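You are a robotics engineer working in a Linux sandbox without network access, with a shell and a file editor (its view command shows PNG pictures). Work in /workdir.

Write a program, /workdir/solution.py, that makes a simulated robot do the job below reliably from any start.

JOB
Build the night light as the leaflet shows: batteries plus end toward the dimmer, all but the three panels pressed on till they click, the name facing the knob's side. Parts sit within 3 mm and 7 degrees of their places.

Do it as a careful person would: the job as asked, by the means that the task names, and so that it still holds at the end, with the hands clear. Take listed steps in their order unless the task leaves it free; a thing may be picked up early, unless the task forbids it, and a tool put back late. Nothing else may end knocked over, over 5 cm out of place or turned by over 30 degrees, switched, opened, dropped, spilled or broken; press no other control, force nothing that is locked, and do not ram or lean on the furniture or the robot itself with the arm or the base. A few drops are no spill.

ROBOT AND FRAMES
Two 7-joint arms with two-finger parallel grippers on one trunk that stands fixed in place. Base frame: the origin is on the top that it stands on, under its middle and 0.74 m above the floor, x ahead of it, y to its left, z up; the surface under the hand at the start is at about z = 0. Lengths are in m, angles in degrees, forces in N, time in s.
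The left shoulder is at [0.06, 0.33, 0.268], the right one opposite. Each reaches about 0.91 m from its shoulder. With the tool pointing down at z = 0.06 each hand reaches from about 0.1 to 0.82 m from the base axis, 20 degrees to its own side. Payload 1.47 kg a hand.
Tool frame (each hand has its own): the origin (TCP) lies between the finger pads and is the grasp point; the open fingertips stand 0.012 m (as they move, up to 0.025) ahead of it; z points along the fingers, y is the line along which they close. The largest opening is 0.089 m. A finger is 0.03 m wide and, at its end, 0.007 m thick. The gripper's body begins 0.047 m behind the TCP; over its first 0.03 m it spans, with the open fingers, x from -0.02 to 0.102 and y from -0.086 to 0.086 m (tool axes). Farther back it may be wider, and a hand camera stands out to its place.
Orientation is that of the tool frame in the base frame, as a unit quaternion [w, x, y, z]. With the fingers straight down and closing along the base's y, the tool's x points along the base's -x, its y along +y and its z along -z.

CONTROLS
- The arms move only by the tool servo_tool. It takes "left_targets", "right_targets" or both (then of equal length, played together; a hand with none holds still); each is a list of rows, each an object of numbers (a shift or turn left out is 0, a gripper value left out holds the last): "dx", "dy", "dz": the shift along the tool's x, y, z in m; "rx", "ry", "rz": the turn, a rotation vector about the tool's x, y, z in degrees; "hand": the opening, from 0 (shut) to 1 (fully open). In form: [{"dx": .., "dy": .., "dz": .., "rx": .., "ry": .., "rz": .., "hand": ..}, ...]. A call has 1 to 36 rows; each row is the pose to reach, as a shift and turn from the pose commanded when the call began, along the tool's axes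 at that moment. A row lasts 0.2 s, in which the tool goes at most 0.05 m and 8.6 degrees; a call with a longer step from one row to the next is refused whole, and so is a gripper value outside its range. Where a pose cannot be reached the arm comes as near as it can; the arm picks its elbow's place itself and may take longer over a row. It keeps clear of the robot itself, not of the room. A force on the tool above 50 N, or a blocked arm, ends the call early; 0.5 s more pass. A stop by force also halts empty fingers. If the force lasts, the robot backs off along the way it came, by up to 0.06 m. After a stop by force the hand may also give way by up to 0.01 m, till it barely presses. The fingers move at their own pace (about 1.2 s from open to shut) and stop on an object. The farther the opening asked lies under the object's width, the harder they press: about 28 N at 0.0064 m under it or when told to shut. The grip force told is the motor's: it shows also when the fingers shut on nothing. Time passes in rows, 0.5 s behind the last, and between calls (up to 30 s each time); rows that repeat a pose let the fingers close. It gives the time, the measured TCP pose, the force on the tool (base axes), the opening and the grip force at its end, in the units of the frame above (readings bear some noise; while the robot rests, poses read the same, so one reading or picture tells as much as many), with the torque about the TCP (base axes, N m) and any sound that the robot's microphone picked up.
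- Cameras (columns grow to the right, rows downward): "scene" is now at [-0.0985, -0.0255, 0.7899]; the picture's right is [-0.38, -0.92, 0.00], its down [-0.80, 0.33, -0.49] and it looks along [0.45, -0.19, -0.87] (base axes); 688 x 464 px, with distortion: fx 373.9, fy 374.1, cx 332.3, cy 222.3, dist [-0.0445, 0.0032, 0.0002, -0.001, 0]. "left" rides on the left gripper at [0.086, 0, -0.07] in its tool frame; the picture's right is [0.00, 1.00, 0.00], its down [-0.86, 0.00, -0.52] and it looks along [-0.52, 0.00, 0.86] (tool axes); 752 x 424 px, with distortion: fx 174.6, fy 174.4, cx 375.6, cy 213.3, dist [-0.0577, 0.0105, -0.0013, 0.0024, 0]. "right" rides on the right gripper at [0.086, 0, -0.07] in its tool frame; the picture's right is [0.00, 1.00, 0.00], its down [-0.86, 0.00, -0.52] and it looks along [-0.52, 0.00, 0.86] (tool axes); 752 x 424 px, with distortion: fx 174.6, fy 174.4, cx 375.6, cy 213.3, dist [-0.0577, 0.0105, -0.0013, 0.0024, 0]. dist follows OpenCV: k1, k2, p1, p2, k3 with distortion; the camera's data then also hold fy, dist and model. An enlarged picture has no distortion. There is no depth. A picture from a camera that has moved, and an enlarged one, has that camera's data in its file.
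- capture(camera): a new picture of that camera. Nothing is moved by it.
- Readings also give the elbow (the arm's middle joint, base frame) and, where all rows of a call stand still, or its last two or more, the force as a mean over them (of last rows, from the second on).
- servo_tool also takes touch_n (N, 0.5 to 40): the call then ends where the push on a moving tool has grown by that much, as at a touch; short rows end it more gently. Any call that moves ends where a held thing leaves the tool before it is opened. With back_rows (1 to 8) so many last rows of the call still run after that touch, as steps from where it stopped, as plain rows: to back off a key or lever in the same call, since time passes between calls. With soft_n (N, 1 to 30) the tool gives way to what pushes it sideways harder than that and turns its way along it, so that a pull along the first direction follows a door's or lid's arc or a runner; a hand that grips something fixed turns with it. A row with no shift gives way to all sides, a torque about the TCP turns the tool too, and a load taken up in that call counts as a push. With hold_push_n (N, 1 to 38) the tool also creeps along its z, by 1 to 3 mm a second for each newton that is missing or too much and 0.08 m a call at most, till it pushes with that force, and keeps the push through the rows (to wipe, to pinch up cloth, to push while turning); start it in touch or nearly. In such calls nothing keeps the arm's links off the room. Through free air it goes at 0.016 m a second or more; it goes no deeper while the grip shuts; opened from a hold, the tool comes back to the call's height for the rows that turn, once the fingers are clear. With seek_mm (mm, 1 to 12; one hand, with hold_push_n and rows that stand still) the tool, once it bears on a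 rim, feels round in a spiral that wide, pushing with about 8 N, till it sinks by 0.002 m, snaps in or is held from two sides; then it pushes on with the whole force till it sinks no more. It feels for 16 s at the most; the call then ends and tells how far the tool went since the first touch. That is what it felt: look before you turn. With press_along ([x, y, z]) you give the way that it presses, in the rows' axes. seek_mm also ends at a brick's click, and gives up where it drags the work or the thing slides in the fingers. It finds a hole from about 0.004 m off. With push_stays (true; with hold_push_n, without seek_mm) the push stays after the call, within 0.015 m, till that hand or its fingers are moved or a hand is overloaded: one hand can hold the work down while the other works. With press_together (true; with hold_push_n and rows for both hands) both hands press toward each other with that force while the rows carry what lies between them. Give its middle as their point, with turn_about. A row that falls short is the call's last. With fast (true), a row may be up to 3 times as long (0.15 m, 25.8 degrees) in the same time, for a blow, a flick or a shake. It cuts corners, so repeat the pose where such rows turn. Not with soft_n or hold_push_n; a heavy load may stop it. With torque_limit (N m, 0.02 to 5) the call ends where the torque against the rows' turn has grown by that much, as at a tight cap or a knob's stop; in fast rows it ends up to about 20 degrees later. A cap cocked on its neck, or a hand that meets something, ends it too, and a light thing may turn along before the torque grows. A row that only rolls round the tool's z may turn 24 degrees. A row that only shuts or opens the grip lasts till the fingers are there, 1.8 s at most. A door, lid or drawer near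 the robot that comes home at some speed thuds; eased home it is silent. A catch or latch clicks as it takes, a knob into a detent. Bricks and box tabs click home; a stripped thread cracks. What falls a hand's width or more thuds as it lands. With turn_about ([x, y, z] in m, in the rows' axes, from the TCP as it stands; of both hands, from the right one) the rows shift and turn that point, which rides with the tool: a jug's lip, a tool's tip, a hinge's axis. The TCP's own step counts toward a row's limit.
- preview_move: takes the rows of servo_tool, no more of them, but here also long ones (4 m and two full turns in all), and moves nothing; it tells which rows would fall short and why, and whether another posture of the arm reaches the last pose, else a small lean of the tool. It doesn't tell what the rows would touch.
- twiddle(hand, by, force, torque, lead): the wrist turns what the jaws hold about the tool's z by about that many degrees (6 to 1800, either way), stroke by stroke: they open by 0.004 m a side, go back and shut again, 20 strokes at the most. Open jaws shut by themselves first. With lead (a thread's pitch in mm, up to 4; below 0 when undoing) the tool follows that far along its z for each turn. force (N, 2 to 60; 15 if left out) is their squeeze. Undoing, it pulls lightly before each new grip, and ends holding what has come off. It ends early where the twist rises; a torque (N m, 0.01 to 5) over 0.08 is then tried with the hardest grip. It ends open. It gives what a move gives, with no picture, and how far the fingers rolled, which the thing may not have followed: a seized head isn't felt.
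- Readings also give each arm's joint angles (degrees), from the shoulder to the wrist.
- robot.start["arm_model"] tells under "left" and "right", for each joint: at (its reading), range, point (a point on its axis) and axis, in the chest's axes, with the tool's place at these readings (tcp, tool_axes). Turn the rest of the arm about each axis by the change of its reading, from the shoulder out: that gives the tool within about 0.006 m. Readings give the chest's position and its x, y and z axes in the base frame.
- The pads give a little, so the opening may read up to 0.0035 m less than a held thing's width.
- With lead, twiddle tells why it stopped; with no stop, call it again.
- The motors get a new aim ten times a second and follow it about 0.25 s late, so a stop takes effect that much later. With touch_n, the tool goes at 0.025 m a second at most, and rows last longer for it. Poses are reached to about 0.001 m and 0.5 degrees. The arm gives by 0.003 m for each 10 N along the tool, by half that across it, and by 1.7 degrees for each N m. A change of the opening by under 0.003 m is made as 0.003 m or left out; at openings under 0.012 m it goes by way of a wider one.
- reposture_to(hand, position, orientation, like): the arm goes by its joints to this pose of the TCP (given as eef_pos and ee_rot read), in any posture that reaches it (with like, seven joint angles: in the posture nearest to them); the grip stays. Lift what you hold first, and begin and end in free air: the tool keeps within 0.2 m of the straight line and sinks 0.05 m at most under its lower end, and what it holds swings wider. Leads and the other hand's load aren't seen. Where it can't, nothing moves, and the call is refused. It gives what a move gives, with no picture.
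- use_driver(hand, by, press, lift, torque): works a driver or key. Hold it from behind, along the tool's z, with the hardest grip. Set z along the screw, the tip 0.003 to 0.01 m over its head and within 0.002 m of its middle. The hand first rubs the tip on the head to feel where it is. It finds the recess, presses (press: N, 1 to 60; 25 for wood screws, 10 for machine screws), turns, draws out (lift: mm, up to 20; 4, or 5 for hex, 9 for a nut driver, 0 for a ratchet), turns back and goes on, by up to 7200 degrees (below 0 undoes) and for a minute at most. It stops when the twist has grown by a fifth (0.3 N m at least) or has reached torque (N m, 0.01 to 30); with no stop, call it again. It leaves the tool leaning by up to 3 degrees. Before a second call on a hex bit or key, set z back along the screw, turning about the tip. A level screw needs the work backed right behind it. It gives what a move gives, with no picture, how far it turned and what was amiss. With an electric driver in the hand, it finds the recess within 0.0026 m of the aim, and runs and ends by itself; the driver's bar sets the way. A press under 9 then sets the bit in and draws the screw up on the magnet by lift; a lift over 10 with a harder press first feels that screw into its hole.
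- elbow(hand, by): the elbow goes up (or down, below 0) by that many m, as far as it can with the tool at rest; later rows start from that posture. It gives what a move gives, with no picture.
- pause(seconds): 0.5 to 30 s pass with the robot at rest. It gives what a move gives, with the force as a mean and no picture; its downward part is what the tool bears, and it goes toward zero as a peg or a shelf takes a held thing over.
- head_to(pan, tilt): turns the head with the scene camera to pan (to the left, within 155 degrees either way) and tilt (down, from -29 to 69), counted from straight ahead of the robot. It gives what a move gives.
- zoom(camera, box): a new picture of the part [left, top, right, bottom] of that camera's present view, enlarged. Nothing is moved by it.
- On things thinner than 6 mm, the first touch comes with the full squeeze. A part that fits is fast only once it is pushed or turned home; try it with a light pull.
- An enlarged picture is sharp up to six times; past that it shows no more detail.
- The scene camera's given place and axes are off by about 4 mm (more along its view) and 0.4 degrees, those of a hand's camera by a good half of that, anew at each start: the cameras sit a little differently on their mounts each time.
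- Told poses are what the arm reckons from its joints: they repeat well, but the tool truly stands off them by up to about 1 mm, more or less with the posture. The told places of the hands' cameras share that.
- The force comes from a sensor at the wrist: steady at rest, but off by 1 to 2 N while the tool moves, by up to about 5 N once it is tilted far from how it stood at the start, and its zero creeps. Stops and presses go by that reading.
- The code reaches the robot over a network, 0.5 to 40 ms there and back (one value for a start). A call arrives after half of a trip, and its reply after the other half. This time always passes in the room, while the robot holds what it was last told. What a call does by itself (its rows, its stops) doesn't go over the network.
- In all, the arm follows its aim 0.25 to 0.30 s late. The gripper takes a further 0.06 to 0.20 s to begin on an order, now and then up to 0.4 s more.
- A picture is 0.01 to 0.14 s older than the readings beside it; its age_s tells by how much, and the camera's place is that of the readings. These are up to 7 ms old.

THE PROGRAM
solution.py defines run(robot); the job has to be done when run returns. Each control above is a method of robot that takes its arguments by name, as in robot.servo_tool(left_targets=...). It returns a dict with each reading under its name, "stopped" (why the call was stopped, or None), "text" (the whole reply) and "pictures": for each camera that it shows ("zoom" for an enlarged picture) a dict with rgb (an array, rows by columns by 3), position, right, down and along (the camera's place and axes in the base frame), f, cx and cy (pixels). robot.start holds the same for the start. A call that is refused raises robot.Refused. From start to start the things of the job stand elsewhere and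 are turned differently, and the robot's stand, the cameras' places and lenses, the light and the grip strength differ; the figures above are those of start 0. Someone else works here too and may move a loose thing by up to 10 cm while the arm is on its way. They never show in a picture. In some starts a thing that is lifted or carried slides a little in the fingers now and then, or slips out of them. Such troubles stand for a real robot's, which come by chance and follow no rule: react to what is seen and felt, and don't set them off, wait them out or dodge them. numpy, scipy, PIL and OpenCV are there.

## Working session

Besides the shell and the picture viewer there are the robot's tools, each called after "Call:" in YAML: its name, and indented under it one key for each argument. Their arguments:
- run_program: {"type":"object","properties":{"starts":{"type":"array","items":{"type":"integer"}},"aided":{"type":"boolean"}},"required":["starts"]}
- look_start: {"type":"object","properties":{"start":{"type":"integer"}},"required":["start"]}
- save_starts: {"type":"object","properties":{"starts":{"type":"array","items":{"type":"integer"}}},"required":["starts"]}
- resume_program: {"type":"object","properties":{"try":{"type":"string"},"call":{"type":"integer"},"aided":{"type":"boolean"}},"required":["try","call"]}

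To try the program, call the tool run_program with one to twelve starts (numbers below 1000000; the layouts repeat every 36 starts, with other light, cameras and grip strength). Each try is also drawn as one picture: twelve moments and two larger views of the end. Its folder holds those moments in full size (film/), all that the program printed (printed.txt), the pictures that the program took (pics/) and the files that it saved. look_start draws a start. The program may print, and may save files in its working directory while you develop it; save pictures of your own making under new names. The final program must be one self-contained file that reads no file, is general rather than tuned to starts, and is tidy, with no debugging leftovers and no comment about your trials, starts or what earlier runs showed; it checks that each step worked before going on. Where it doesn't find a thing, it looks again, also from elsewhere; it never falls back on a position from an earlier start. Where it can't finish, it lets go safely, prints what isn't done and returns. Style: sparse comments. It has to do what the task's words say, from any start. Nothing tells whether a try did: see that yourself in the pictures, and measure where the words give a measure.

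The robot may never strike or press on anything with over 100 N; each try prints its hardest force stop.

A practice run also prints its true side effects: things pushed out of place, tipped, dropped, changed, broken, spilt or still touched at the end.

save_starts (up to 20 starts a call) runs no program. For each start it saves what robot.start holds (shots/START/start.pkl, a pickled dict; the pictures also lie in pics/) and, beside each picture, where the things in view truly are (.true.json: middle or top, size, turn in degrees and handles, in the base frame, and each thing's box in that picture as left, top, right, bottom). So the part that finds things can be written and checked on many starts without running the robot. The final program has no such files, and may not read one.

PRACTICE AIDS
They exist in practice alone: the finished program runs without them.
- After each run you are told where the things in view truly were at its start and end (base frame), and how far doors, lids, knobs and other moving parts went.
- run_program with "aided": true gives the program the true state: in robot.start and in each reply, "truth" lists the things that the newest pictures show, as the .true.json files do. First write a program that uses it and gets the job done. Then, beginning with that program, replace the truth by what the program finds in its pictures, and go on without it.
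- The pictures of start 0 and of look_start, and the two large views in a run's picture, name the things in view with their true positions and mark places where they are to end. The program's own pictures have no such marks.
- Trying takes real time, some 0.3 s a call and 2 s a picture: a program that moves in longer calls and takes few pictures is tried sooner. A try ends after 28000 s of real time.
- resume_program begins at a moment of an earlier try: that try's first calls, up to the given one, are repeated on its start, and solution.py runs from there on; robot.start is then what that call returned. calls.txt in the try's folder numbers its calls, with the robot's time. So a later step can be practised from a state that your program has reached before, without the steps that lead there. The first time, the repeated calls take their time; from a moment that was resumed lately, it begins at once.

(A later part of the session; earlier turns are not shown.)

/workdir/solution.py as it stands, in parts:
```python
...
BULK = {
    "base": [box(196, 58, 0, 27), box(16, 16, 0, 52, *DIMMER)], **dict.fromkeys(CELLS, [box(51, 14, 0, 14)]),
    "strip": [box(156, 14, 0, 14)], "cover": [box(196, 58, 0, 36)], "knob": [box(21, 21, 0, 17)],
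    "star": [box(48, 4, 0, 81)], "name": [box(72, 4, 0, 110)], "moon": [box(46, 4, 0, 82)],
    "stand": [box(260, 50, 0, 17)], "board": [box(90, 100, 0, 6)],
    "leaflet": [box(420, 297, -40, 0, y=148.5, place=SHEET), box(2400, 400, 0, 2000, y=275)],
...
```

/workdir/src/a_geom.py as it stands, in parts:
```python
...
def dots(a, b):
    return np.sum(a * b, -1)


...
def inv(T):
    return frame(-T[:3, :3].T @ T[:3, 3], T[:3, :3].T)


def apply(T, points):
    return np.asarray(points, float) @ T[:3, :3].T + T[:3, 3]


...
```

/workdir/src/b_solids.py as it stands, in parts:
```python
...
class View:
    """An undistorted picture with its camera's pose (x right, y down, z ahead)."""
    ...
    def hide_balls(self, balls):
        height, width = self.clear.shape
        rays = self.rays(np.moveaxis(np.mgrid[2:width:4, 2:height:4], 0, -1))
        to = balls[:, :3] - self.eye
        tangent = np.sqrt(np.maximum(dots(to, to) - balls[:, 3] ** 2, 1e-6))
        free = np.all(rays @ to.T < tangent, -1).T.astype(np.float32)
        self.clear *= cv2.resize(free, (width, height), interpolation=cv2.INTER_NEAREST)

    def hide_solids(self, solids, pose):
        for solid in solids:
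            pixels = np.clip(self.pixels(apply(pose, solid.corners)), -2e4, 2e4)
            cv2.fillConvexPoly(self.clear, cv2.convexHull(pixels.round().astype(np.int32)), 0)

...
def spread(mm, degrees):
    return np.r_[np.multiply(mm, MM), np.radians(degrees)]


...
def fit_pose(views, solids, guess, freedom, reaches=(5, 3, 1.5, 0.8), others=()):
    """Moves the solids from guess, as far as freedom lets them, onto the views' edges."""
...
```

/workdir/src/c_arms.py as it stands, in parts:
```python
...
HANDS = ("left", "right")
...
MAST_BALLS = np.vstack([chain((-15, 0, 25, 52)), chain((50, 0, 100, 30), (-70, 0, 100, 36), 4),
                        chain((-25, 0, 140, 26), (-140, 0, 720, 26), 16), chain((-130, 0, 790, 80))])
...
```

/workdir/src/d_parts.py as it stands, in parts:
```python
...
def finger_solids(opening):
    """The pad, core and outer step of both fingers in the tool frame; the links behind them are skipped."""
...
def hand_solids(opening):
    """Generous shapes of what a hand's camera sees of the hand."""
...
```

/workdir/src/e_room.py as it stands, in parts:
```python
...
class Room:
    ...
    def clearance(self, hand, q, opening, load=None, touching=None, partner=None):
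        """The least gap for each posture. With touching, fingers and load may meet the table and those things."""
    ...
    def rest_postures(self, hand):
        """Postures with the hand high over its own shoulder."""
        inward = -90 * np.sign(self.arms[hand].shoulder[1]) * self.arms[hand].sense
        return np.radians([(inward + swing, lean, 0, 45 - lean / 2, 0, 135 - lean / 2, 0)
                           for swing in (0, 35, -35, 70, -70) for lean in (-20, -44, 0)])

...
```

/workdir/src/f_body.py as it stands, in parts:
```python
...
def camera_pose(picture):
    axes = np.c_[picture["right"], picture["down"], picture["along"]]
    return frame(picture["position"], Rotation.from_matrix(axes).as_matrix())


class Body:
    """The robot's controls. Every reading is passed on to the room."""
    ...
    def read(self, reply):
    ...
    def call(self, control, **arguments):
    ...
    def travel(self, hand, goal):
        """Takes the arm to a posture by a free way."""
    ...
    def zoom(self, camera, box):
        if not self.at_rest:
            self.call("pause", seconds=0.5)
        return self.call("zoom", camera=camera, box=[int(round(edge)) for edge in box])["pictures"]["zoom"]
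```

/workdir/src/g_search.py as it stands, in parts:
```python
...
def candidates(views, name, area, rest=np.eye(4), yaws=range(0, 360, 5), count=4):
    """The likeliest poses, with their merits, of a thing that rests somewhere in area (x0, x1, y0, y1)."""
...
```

```bash
cd /workdir && cat src/f_body.py src/g_search.py src/h_eyes.py dev/env.py dev/t5.py exp/dbg.py exp/c1.py dev/build.py
```

```text
# ---------------------------------------------------------------- moving and taking pictures

ROW_KEYS = ("dx", "dy", "dz", "rx", "ry", "rz")
FULL_OPENING = 0.089
UP = np.array([0.0, 0.0, 1.0])


class Trouble(Exception):
    """A step did not go as it should."""


def camera_pose(picture):
    axes = np.c_[picture["right"], picture["down"], picture["along"]]
    return frame(picture["position"], Rotation.from_matrix(axes).as_matrix())


class Body:
    """The robot's controls. Every reading is passed on to the room."""

    def __init__(self, robot):
        start = robot.start
        self.robot = robot
        self.room = Room({hand: Arm(start["arm_model"][hand], np.array(start["chest position"])) for hand in HANDS})
        self.tool, self.force, self.clicks, self.at_rest = {}, {}, 0, True
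        self.read(start)

    def read(self, reply):
        for hand in HANDS:
            w, *xyz = reply[f"{hand}_ee_rot"]
            self.tool[hand] = frame(reply[f"{hand}_eef_pos"], Rotation.from_quat([*xyz, w]).as_matrix())
            self.force[hand] = np.array(reply[f"{hand}_ft_force"])
            self.room.posture[hand] = np.radians(reply[f"{hand}_joint angles"])
            self.room.opening[hand] = reply[f"{hand}_opening"]
        heard = str(reply.get("heard", ""))
        self.clicks += "snap" in heard or "click" in heard

    def call(self, control, **arguments):
        try:
            reply = getattr(self.robot, control)(**arguments)
        except self.robot.Refused as refusal:
            raise Trouble(f"{control} was refused: {refusal}") from None
        if "left_eef_pos" in reply:
            self.read(reply)
            self.at_rest = control == "pause"
        return reply

    def shift(self, hand, change, step=0.03, touch=None):
        """Moves the tool straight by change, given in its own frame. True if a touch ended the move."""
        total = untwist(change)
        total[3:] = np.degrees(total[3:])
        count = int(max(np.linalg.norm(total[:3]) / step, np.linalg.norm(total[3:]) / 7) + 1)
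        if count > 36:
            half = twist(untwist(change) / 2)
            return self.shift(hand, half, step, touch) or self.shift(hand, inv(half) @ change, step, touch)
        rows = [dict(zip(ROW_KEYS, map(float, total * (i + 1) / count))) for i in range(count)]
        reply = self.call("servo_tool", **{f"{hand}_targets": rows}, **({"touch_n": touch} if touch else {}))
        if "out of reach" in reply["text"]:
            raise Trouble(f"the {hand} hand fell short")
        if reply["stopped"] and not (touch and "touch" in reply["stopped"]):
            raise Trouble(reply["stopped"])
        return bool(reply["stopped"])

    def slide(self, hand, target, step=0.03, touch=None):
        return self.shift(hand, inv(self.tool[hand]) @ target, step, touch)

    def nudge(self, hand, offset, step=0.03, touch=None):
        return self.shift(hand, frame(offset @ self.tool[hand][:3, :3]), step, touch)

    def grip(self, hand, opening):
        row = {"hand": float(min(opening / FULL_OPENING, 1.0))}
        self.call("servo_tool", **{f"{hand}_targets": [row]})
        return self.room.opening[hand]

    def travel(self, hand, goal):
        """Takes the arm to a posture by a free way."""
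        way = self.room.way(hand, goal)
        if way is None:
            raise Trouble(f"the {hand} arm has no free way")
        for node in way:
            start = self.room.posture[hand]
            for q in np.linspace(start, node, int(np.abs(node - start)[:6].max() / 1.0) + 2)[1:]:
                tool = self.room.arms[hand].tool_at(q)[0]
                x, y, z, w = Rotation.from_matrix(tool[:3, :3]).as_quat().tolist()
                reply = self.call("reposture_to", hand=hand, position=tool[:3, 3].tolist(),
                                  orientation=[w, x, y, z], like=np.degrees(q).tolist())
                if reply["stopped"]:
                    raise Trouble(reply["stopped"])
                if np.abs(self.room.posture[hand] - q).max() > 0.6:
                    raise Trouble(f"the {hand} arm took another posture")

    def zoom(self, camera, box):
        if not self.at_rest:
            self.call("pause", seconds=0.5)
        return self.call("zoom", camera=camera, box=[int(round(edge)) for edge in box])["pictures"]["zoom"]


# ---------------------------------------------------------------- finding things in pictures

def marks(kind, inside, outside, place=np.eye(4)):
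    """Points in mm that should, and that should not, look like kind; each set weighs one in all."""
    return [(kind, point, sign / len(points)) for points, sign in ((inside, 1), (outside, -1))
            for point in apply(place, np.reshape(points, (-1, 3)) * MM)]


def patch(kind, length, width, z, x=0.0, y=0.0, rim=7.0):
    along = x + np.linspace(-1, 1, int(length / 25) + 3) * (length / 2 - 4)
    across = y + np.linspace(-1, 1, int(width / 20) + 1 + (width > 20)) * (width / 2 - 4) * (width > 20)
    outside = [(a, y + side * (width / 2 + rim), z) for a in along for side in (-1, 1)]
    outside += [(x + side * (length / 2 + rim), b, z) for b in across for side in (-1, 1)] * 2
    return marks(kind, [(a, b, z) for a in along for b in across], outside)


def on_face(points):
    return [(u, v, 0) for u, v in points]


def leaflet_marks():
    blank = on_face([(-150, 235), (-150, 160), (-50, 160), (50, 160), (150, 155), (145, 110), (145, 30), (50, 22),
                     (-185, 105), (-115, 95), (90, 115), (50, 240), (140, 245)])
    wood = on_face([(120, 215), (145, 210), (170, 203), (115, 68), (140, 66), (165, 66), (20, 68), (45, 62),
                    (70, 54), (-180, 45), (-150, 28), (-125, 40)])
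    black = on_face([(-180, 201), (-165, 198), (-150, 194), (-138, 189), (-120, 186)])
    sky = on_face([(-48, 94), (-55, 80), (53, 102), (53, 85)])
    found = marks("wood", wood, blank, SHEET) * 2 + marks("black", black, blank, SHEET) + marks("sky", sky, blank, SHEET)
    return [(kind, point, weight / 4) for kind, point, weight in found]


def panel_marks(kind, height, radius):
    inside = [(0, 20), (0, 34), *circle(0, height, 0.45 * radius, 5, 90)]
    outside = [(-radius - 6, 20), (radius + 6, 20), *circle(0, height, radius + 7, 5, -20, 220)]
    return marks(kind, on_face(inside), on_face(outside), UPRIGHT)


def round_about(radius, z, count=10):
    return [(x, y, z) for x, y in circle(0, 0, radius, count)]


MARKS = {
    "base": patch("black", 196, 58, 8), "cover": patch("wood", 196, 58, 34, rim=12),
    "stand": patch("wood", 260, 50, 14, rim=10), "board": patch("wood", 90, 100, 6),
    **dict.fromkeys(CELLS, patch("cell", 34.6, 14, 8, x=-7.1, rim=5)),
    "strip": marks("led", [(14 * i, 0, 13.6) for i in range(-5, 6)],
                   [(14 * i, y, 13.6) for i, y in ((-6, 0), (6, 0), *itertools.product((-4, 0, 4), (-1, 1)))
                    for y in [12 * y]]),
    "knob": marks("black", round_about(9, 4) * 1, round_about(21, 4)),
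    "star": panel_marks("pink", 56, 22), "moon": panel_marks("yellow", 59, 23), "name": panel_marks("sky", 74, 36),
    "leaflet": leaflet_marks(),
}
THICKENED = {"strip": 1, "knob": 1}


def candidates(views, name, area, rest=np.eye(4), yaws=range(0, 360, 5), count=4):
    """The likeliest poses, with their merits, of a thing that rests somewhere in area (x0, x1, y0, y1)."""
    step = 0.004 if name == "leaflet" else 0.002
    probes = [(kind, apply(rest, point), weight) for kind, point, weight in MARKS[name]]
    pad = int(max(np.hypot(*point[:2]) for _, point, _ in probes) / step) + 2
    xs, ys = np.arange(area[0], area[1], step), np.arange(area[2], area[3], step)
    grid = np.stack(np.meshgrid(np.arange(-pad, len(xs) + pad) * step + xs[0],
                                np.arange(-pad, len(ys) + pad) * step + ys[0], [0.0], indexing="ij"), -1)[:, :, 0]

    @functools.cache
    def level(kind, z):
        total, seen = 0.0, 1e-6
        for view in views:
            pixels = view.pixels(grid + z * UP)
            clear = view.sample(pixels, view.clear)
            total, seen = total + clear * view.sample(pixels, view.likeness[kind]), seen + clear
        return cv2.dilate(total / seen, None, iterations=THICKENED.get(name, 0))

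    best, best_yaw = np.full((len(xs), len(ys)), -1.0), np.zeros((len(xs), len(ys)))
    for yaw in yaws:
        merit, spin = np.zeros(best.shape, np.float32), turn("z", yaw)
        for kind, point, weight in probes:
            i, j = pad + np.round((spin @ point)[:2] / step).astype(int)
            merit += np.float32(weight) * level(kind, round(point[2] / step) * step)[i:i + len(xs), j:j + len(ys)]
        merit = cv2.GaussianBlur(merit, (0, 0), 1.0)
        best_yaw[merit > best] = yaw
        best = np.maximum(best, merit)
    found = []
    for _ in range(count):
        i, j = np.unravel_index(best.argmax(), best.shape)
        found.append((best[i, j], flat(xs[i], ys[j], 0, best_yaw[i, j]) @ rest))
        best[max(i - 10, 0):i + 11, max(j - 10, 0):j + 11] = -1
    return found


class Eyes:
    """Takes pictures as views, with the robot itself masked out."""

    def __init__(self, body):
        self.body, self.room = body, body.room
        self.lens = body.robot.start["pictures"]
        self.head = camera_pose(self.lens["scene"])
        self.mount = {hand: inv(body.tool[hand]) @ camera_pose(self.lens[hand]) for hand in HANDS}

    def pose(self, camera):
        return self.body.tool[camera] @ self.mount[camera] if camera in HANDS else self.head

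    def view(self, camera, picture):
        rgb, focal, centre = picture["rgb"], picture["f"], (picture["cx"], picture["cy"])
        if "dist" in picture:
            lens = np.array([[focal, 0, centre[0]], [0, focal, centre[1]], [0, 0, 1]])
            rgb = cv2.undistort(rgb, lens, np.asarray(picture["dist"], float))
        view = View(rgb.astype(np.float32), self.pose(camera), focal, centre)
        balls = [MAST_BALLS[:-2]]
        for hand in HANDS:
            standing = self.room.standing(hand, load=False)
            balls.append(standing[:np.sum(self.room.arms[hand].ball_link < 5)] if hand == camera else standing)
        view.hide_balls(np.vstack(balls))
        if camera in HANDS:
            view.hide_solids(hand_solids(self.room.opening[camera]), self.body.tool[camera])
        return view
import sys,glob,pickle,time,json; sys.path.insert(0,'/workdir/dev')
for _f in sorted(glob.glob('/workdir/src/*.py')): exec(compile(open(_f).read(),_f,'exec'))
from lay import truth
from mont import mont
np.set_printoptions(precision=2,suppress=True,linewidth=170)
NAMES={'night light base':'base','wooden cover':'cover','white light strip':'strip','dimmer knob':'knob','pink star panel':'star','yellow moon panel':'moon','blue name panel':'name','panel stand':'stand','battery board':'board','leaflet':'leaflet'}
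def true_poses(T):
    P={}; cells=list(CELLS)
    for t in T:
        n=cells.pop(0) if t['name']=='battery' else NAMES.get(t['name'])
        if n: P[n]=flat(*t['centre'][:2],0.006 if n in CELLS else 0.005 if n in PANELS else 0,t['yaw'])
    return P
def start_of(s): return pickle.load(open(f'/workdir/shots/{s}/start.pkl','rb'))
def room_of(s):
    st=start_of(s); R=Room({h:Arm(st['arm_model'][h],np.array(st['chest position'])) for h in HANDS}); R.poses=true_poses(truth(s))
    for h in HANDS: R.posture[h]=np.radians(st[h+'_joint angles']); R.opening[h]=.089
    return R
from env import *
class Fake:
    def __init__(s,st): s.start=st
ims=[]
for s in range(36):
    b=Body(Fake(start_of(s))); e=Eyes(b); t0=time.time()
    V=[e.view(c,p) for c,p in b.robot.start['pictures'].items()]; T=true_poses(truth(s))['leaflet']; line=f'{s:2d}'
    for vs in (V,V[:1],V[1:2],V[2:]):
        C=candidates(vs,'leaflet',(.25,.85,-.6,.6),yaws=range(-150,-25,2),count=3); d=untwist(inv(T)@C[0][1])
        line+=f' | {C[0][0]:.2f} {C[1][0]:.2f} {C[2][0]:.2f} e {d[0]*1e3:4.0f} {d[1]*1e3:4.0f} {np.degrees(d[5]):3.0f}'
    print(line,round(time.time()-t0,1),flush=True)
    if s in(3,10,23): ims+=[cv2.resize(np.uint8(v.rgb*(.45+.55*v.clear[...,None]))[:,:,::-1],(620,380)) for v in V]
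cv2.imwrite('../pics/m.png',np.vstack([np.hstack(ims[i:i+3]) for i in(0,3,6)]))


import pickle
np.set_printoptions(precision=2, suppress=True, linewidth=170)
NAMES={'night light base':'base','wooden cover':'cover','white light strip':'strip','dimmer knob':'knob','pink star panel':'star','yellow moon panel':'moon','blue name panel':'name','panel stand':'stand','battery board':'board','leaflet':'leaflet'}
def true_poses(T):
    P={}; cells=list(CELLS)
    for t in T:
        n=cells.pop(0) if t['name']=='battery' else NAMES.get(t['name'])
        if n: P[n]=flat(*t['centre'][:2],0.006 if n in CELLS else 0.005 if n in PANELS else 0,t['yaw'])
    return P
def show(b, h, tag=''):
    print(tag, h[0], b.tool[h][:3, 3] * 1e3, round(yaw_of(b.tool[h]), 2), 'F', b.force[h], 'op', b.room.opening[h], 'clicks', b.clicks, flush=True)
def keep(b, name, pic, h):
    pic = dict(pic, tool=b.tool.get(h), opening=b.room.opening.get(h), hand=h, posture=dict(b.room.posture), openings=dict(b.room.opening))
    pickle.dump(pic, open(name + '.pkl', 'wb')); cv2.imwrite(name + '.png', pic['rgb'][:, :, ::-1])
def box_of(b, h, P):
    d = apply(inv(b.tool[h]), P) - [.086, 0, -.07]; z = d @ [-.517, 0, .856]; u = np.c_[d[:, 1], d @ [-.856, 0, -.517]] / z[:, None]
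    r = (u * u).sum(1, keepdims=True); u = u * (1 - .0577 * r + .0105 * r * r) * 174.6 + [375.6, 213.3]
    return np.clip([*(u.min(0) - 8), *(u.max(0) + 8)], 0, [752, 424, 752, 424])
def run(robot):
    b = Body(robot); R = b.room
    R.poses = true_poses(robot.start['truth']); print(list(R.poses))
    pickle.dump(robot.start, open('start.pkl', 'wb'))
    for h in HANDS:
        Q = R.rest_postures(h); c = R.clearance(h, Q, .089); b.travel(h, Q[np.argmax(np.minimum(c, .04))])
    r = b.call('head_to', pan=0, tilt=66)
    r = b.call('capture', camera='scene'); keep(b, 's', r['pictures']['scene'], 'scene'); R.poses.update(true_poses(r['truth']))
    for i, (u, v) in enumerate(itertools.product((0, 224, 448), (40, 190))):
        keep(b, f's{i}', b.zoom('scene', [u, v, u + 240, v + 162]), 'scene')
    for h in HANDS:
        r = b.call('capture', camera=h); keep(b, f'rest_{h}', r['pictures'][h], h); R.poses.update(true_poses(r['truth']))
    pickle.dump(R.poses, open('truth.pkl', 'wb'))
    B = R.poses['base']; corners = apply(B, [(x, y, z) for x in (-.098, .098) for y in (-.029, .029) for z in (0, .03)])
    for h in HANDS:
        n = 0; rest = R.posture[h]
        for yaw, y, z in ((0, 0, .1), (0, .06, .09), (90, 0, .09), (90, 0, .16), (180, 0, .1), (180, -.06, .09), (270, 0, .09), (270, 0, .16), (0, 0, .17), (180, 0, .17)):
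            T = B @ pointing_down((0, y, z), yaw); Q = R.easy_postures(h, T)
            if not len(Q): continue
            c = R.clearance(h, Q, .089); i = np.argmax(np.minimum(c, .03) - .004 * awkwardness(Q))
            if c[i] < .015: continue
            try: b.travel(h, Q[i])
            except Trouble as e: print(e); continue
            if n == 0:
                for w in (.02, .05, .089):
                    b.grip(h, w); keep(b, f'f_{h}_{int(w * 1e3)}', b.zoom(h, [376 - 70 - w * 1100, 220, 376 + 70 + w * 1100, 350]), h)
            keep(b, f'b_{h}_{n}', b.zoom(h, box_of(b, h, corners)), h); n += 1
            if n == 6: keep(b, f'f_{h}_again', b.zoom(h, [208, 220, 544, 350]), h)
        b.travel(h, rest)
import sys,glob
files=sorted(glob.glob('/workdir/src/*.py'))+sys.argv[1:]
open('/workdir/solution.py','w').write(''.join(open(f).read() for f in files))
```

```bash
cd /workdir; cat dev/feas.py dev/lay.py dev/last.sh dev/mont.py; cat runs/014_start14/printed.txt
```

```text
from env import *
GR={CELLS[0]:(4,.026,(0,)),CELLS[1]:(4,.026,(0,)),'strip':(7.7,.026,(0,)),'cover':(18,.072,(0,)),'knob':(4,.034,(0,)),'star':(51,.018,(0,)),'name':(78,.018,(0,)),'moon':(52,.018,(0,))}
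def best(R,h,T,op,touch,hover=.06):
    out=-1
    Q=R.easy_postures(h,T)
    if not len(Q): return -1,None
    rests=R.rest_postures(other(h))
    c=np.max([R.clearance(h,Q,op,None,touch,p) for p in rests[[0,1,3,6]]],0)
    c2=np.minimum(c,.03)-.004*awkwardness(Q)
    i=c2.argmax(); return c[i],Q[i]
for s in range(36):
    R=room_of(s); t0=time.time(); line=f'{s:2d} '
    sc=[R.clearance(h,R.posture[h][None],.089)[0] for h in HANDS]
    ways=[]
    for h in HANDS:
        Q=R.rest_postures(h); c=R.clearance(h,Q,.089); i=np.argmax(np.minimum(c,.04)); w=R.way(h,Q[i]); ways.append((int(i),len(w) if w else None)); R.posture[h]=Q[i]
    line+=f'start {sc[0]*1e3:3.0f} {sc[1]*1e3:3.0f} {ways} | '; built=['base']
    for n in [*CELLS,'strip','cover','knob',*PANELS]:
        z,op,_=GR[n]; res={}
        for h in HANDS:
            yaws=range(0,360,30) if n=='knob' else (0,180)
            G=[pointing_down((0,0,z*MM+tip_lead(op-.012)),y) for y in yaws]
            a=[best(R,h,R.poses[n]@g,op,[n,'board','stand'][:3 if n in (*CELLS,*PANELS) else 1])[0] for g in G]
            b=[best(R,h,R.poses['base']@SEATS[n]@g,op,built+[n])[0] for g in G]
            if n in('knob','strip','star'): res[h]=(max(a),max(b))
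            else: k=np.argmax(np.minimum(a,b)); res[h]=(a[k],b[k])
        h=max(res,key=lambda h:min(res[h])); m=min(res[h])
        line+=f'{n[:2]}:{h[0]}{m*1e3:3.0f} ' if m>.008 else f'{n[:2]}:!!{[(k[0],round(v[0]*1e3),round(v[1]*1e3)) for k,v in res.items()]} '
        R.poses[n]=R.poses['base']@SEATS[n]; built.append(n)
    print(line,f'{time.time()-t0:.1f}s',flush=True)
import json,glob,pickle,numpy as np
def truth(s):
    d={}
    for c in ('scene','left','right'):
        for t in json.load(open(f'/workdir/shots/{s}/pics/000_{c}.true.json'))['things']:
            d[(t['name'],tuple(t['centre']))]=t
    return list(d.values())
if __name__=='__main__':
  for s in range(36):
    try: T=truth(s)
    except Exception as e: continue
    st=pickle.load(open(f'/workdir/shots/{s}/start.pkl','rb'))
    print('== start',s,st['left_eef_pos'],st['right_eef_pos'],st['head pan, tilt'])
    for t in sorted(T,key=lambda t:t['name']):
        if s<4 or t['name'] in('night light base',): print('   ',t['name'],t['centre'],t['size'],t['yaw'],t['tilt'],{k:v for k,v in t.items() if k not in('name','centre','size','yaw','tilt','box','foot_top_z')})
R=$(ls -d /workdir/runs/* | tail -1); echo $R; cut -c1-${W:-200} $R/printed.txt; tail -1 $R/calls.txt; ls $R/b*.png >/dev/null 2>&1 && python3 /workdir/dev/mont.py /workdir/pics/m.png ${1:-3} ${2:-0.7} $(ls -v $R/b*.png)
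import sys,cv2,numpy as np
def mont(files,out,cols=2,scale=1.0):
    ims=[cv2.imread(f) if isinstance(f,str) else f for f in files]
    H=max(i.shape[0] for i in ims);W=max(i.shape[1] for i in ims)
    T=[]
    for f,i in zip(files,ims):
        t=np.zeros((H,W,3),np.uint8);t[:i.shape[0],:i.shape[1]]=i
        if scale!=1: t=cv2.resize(t,None,fx=scale,fy=scale,interpolation=cv2.INTER_AREA if scale<1 else cv2.INTER_CUBIC)
        if isinstance(f,str): cv2.putText(t,f.split('/')[-1][:-4],(4,14),0,.45,(0,0,255),1)
        T.append(t)
    while len(T)%cols:T.append(np.zeros_like(T[0]))
    cv2.imwrite(out,np.vstack([np.hstack(T[i:i+cols]) for i in range(0,len(T),cols)]))
if __name__=='__main__':
    mont(sys.argv[4:],sys.argv[1],int(sys.argv[2]),float(sys.argv[3]))
['base', 'moon', 'name', 'star', 'first battery', 'second battery', 'strip', 'cover', 'knob', 'leaflet', 'stand', 'board']
the left arm took another posture
the left arm took another posture
the left arm took another posture
```

View /workdir/runs/014_start5/s.png

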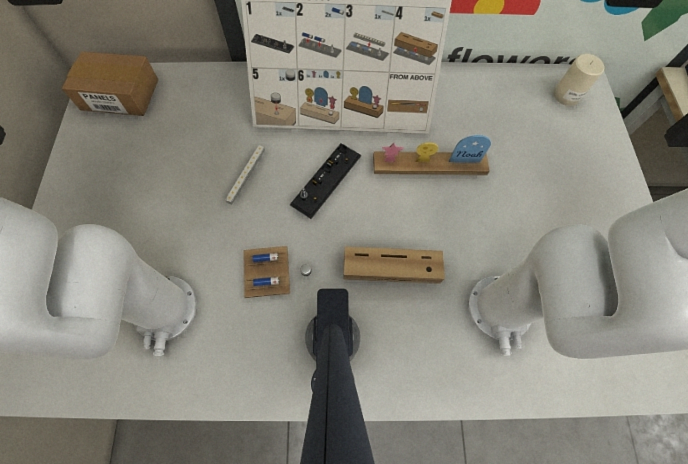

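```bash
cd /workdir && cat > src/h_eyes.py <<'EOF'


WORK_AREA = (-0.08, 0.62, -0.62, 0.62)


def corners_of(name, pose, margin=0.0):
    signs = np.array(list(itertools.product((-1, 1), repeat=3)))
    return np.vstack([apply(pose @ place, signs * (half + margin)) for place, half in BULK[name]])


class Eyes:
    """Takes pictures as views, with the robot itself masked out."""

    def __init__(self, body):
        self.body, self.room = body, body.room
        self.lens = body.robot.start["pictures"]
        self.head = camera_pose(self.lens["scene"])
        self.mount = {hand: inv(body.tool[hand]) @ camera_pose(self.lens[hand]) for hand in HANDS}
        self.calibrated = set()

    def pose(self, camera):
        return self.body.tool[camera] @ self.mount[camera] if camera in HANDS else self.head

    def view(self, camera, picture, fingers=False):
        rgb, focal, centre = picture["rgb"], picture["f"], (picture["cx"], picture["cy"])
        if "dist" in picture:
            lens = np.array([[focal, 0, centre[0]], [0, focal, centre[1]], [0, 0, 1]])
            rgb = cv2.undistort(rgb, lens, np.asarray(picture["dist"], float))
        view = View(rgb.astype(np.float32), self.pose(camera), focal, centre)
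        view.clear *= cv2.erode(np.uint8(cv2.blur(rgb.max(2), (3, 3)) > 0), np.ones((7, 7)))
        balls = [MAST_BALLS[:-2]]
        for hand in HANDS:
            standing = self.room.standing(hand, load=False)
            balls.append(standing[:np.sum(self.room.arms[hand].ball_link < 5)] if hand == camera else standing)
        if not fingers:
            view.hide_balls(np.vstack(balls))
        if camera in HANDS and not fingers:
            view.hide_solids(hand_solids(self.room.opening[camera]), self.body.tool[camera])
        return view

    def whole(self, camera):
        picture = self.body.picture("capture", camera=camera)[camera]
        if camera not in HANDS:
            self.head = camera_pose(picture)
        return self.view(camera, picture)

    def zoom_on(self, camera, points, fingers=False):
        lens = self.lens[camera]
        local = apply(inv(self.pose(camera)), points)
        xy = np.clip(local[:, :2] / np.maximum(local[:, 2:], 1e-3), -2, 2)
        squares, (k1, k2) = dots(xy, xy)[:, None], lens["dist"][:2]
        pixels = xy * (1 + k1 * squares + k2 * squares ** 2) * lens["f"] + (lens["cx"], lens["cy"])
        size = np.array(lens["rgb"].shape[1::-1])
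        low, high = np.clip([pixels.min(0), pixels.max(0)], 0, size)
        half = np.maximum((high - low) / 2, size / 12)
        middle = np.clip((low + high) / 2, half, size - half)
        box = np.round([*(middle - half), *(middle + half)]).astype(int).tolist()
        return self.view(camera, self.body.picture("zoom", camera=camera, box=box)["zoom"], fingers)

    def overview(self, pan=0, tilt=66):
        """The work area through the scene camera, in six enlarged parts."""
        self.body.call("head_to", pan=pan, tilt=tilt)
        self.whole("scene")
        xs, ys = np.linspace(*WORK_AREA[:2], 3), np.linspace(*WORK_AREA[2:], 4)
        return [self.zoom_on("scene", list(itertools.product(xs[i:i + 2], ys[j:j + 2], [0.0])))
                for i in range(2) for j in range(3)]

    def calibrate(self, hand):
        """Finds how the hand's camera sits from how it sees the open fingers."""
        opening, tool = self.room.opening[hand], self.body.tool[hand]
        solids = finger_solids(opening)
        reach = opening / 2 + 0.022
        view = self.zoom_on(hand, apply(tool, list(itertools.product((-0.022, 0.022), (-reach, reach), (-0.02, 0.02)))), True)
        fit = fit_pose([view], solids, tool, spread((3, 3, 3), (0.25, 0.25, 0.25)), (6, 4, 2, 1, 0.6))
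        if fit.score > 0.6:
            self.mount[hand] = inv(fit.pose) @ view.pose
            self.calibrated.add(hand)
        return fit
EOF
python3 - <<'EOF'
import re
p='/workdir/src/f_body.py'; s=open(p).read()
i=s.index('    def zoom(self')
s=s[:i]+'''    def picture(self, control, **arguments):
        if not self.at_rest:
            self.call("pause", seconds=0.5)
        return self.call(control, **arguments)["pictures"]
'''
open(p,'w').write(s)
EOF
cat > exp/c2.py <<'EOF'
def run(robot):
    b = Body(robot); R = b.room; e = Eyes(b)
    V = [e.view(c, p) for c, p in e.lens.items()]
    R.poses['leaflet'] = candidates(V, 'leaflet', (.25, .85, -.6, .6), yaws=range(-150, -25, 2), count=1)[0][1]
    for h in HANDS:
        Q = R.rest_postures(h); c = R.clearance(h, Q, .089); b.travel(h, Q[np.argmax(np.minimum(c, .04))])
    V = e.overview()
    pickle.dump([(np.uint8(v.rgb), v.pose, v.focal, v.centre, np.uint8(v.clear * 255)) for v in V], open('tiles.pkl', 'wb'))
    for h in HANDS:
        b.call('pause', seconds=.5)
        v = e.zoom_on(h, apply(b.tool[h], list(itertools.product((-0.022, 0.022), (-.066, .066), (-0.02, 0.02)))), True)
        pickle.dump((np.uint8(v.rgb), v.pose, v.focal, v.centre, b.tool[h], R.opening[h]), open(f'fing_{h}.pkl', 'wb'))
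EOF
python3 dev/build.py exp/dbg.py exp/c2.py; df -h /workdir | tail -1
```

```text
/dev/vda        252G  2.1G   80G   3% /
```

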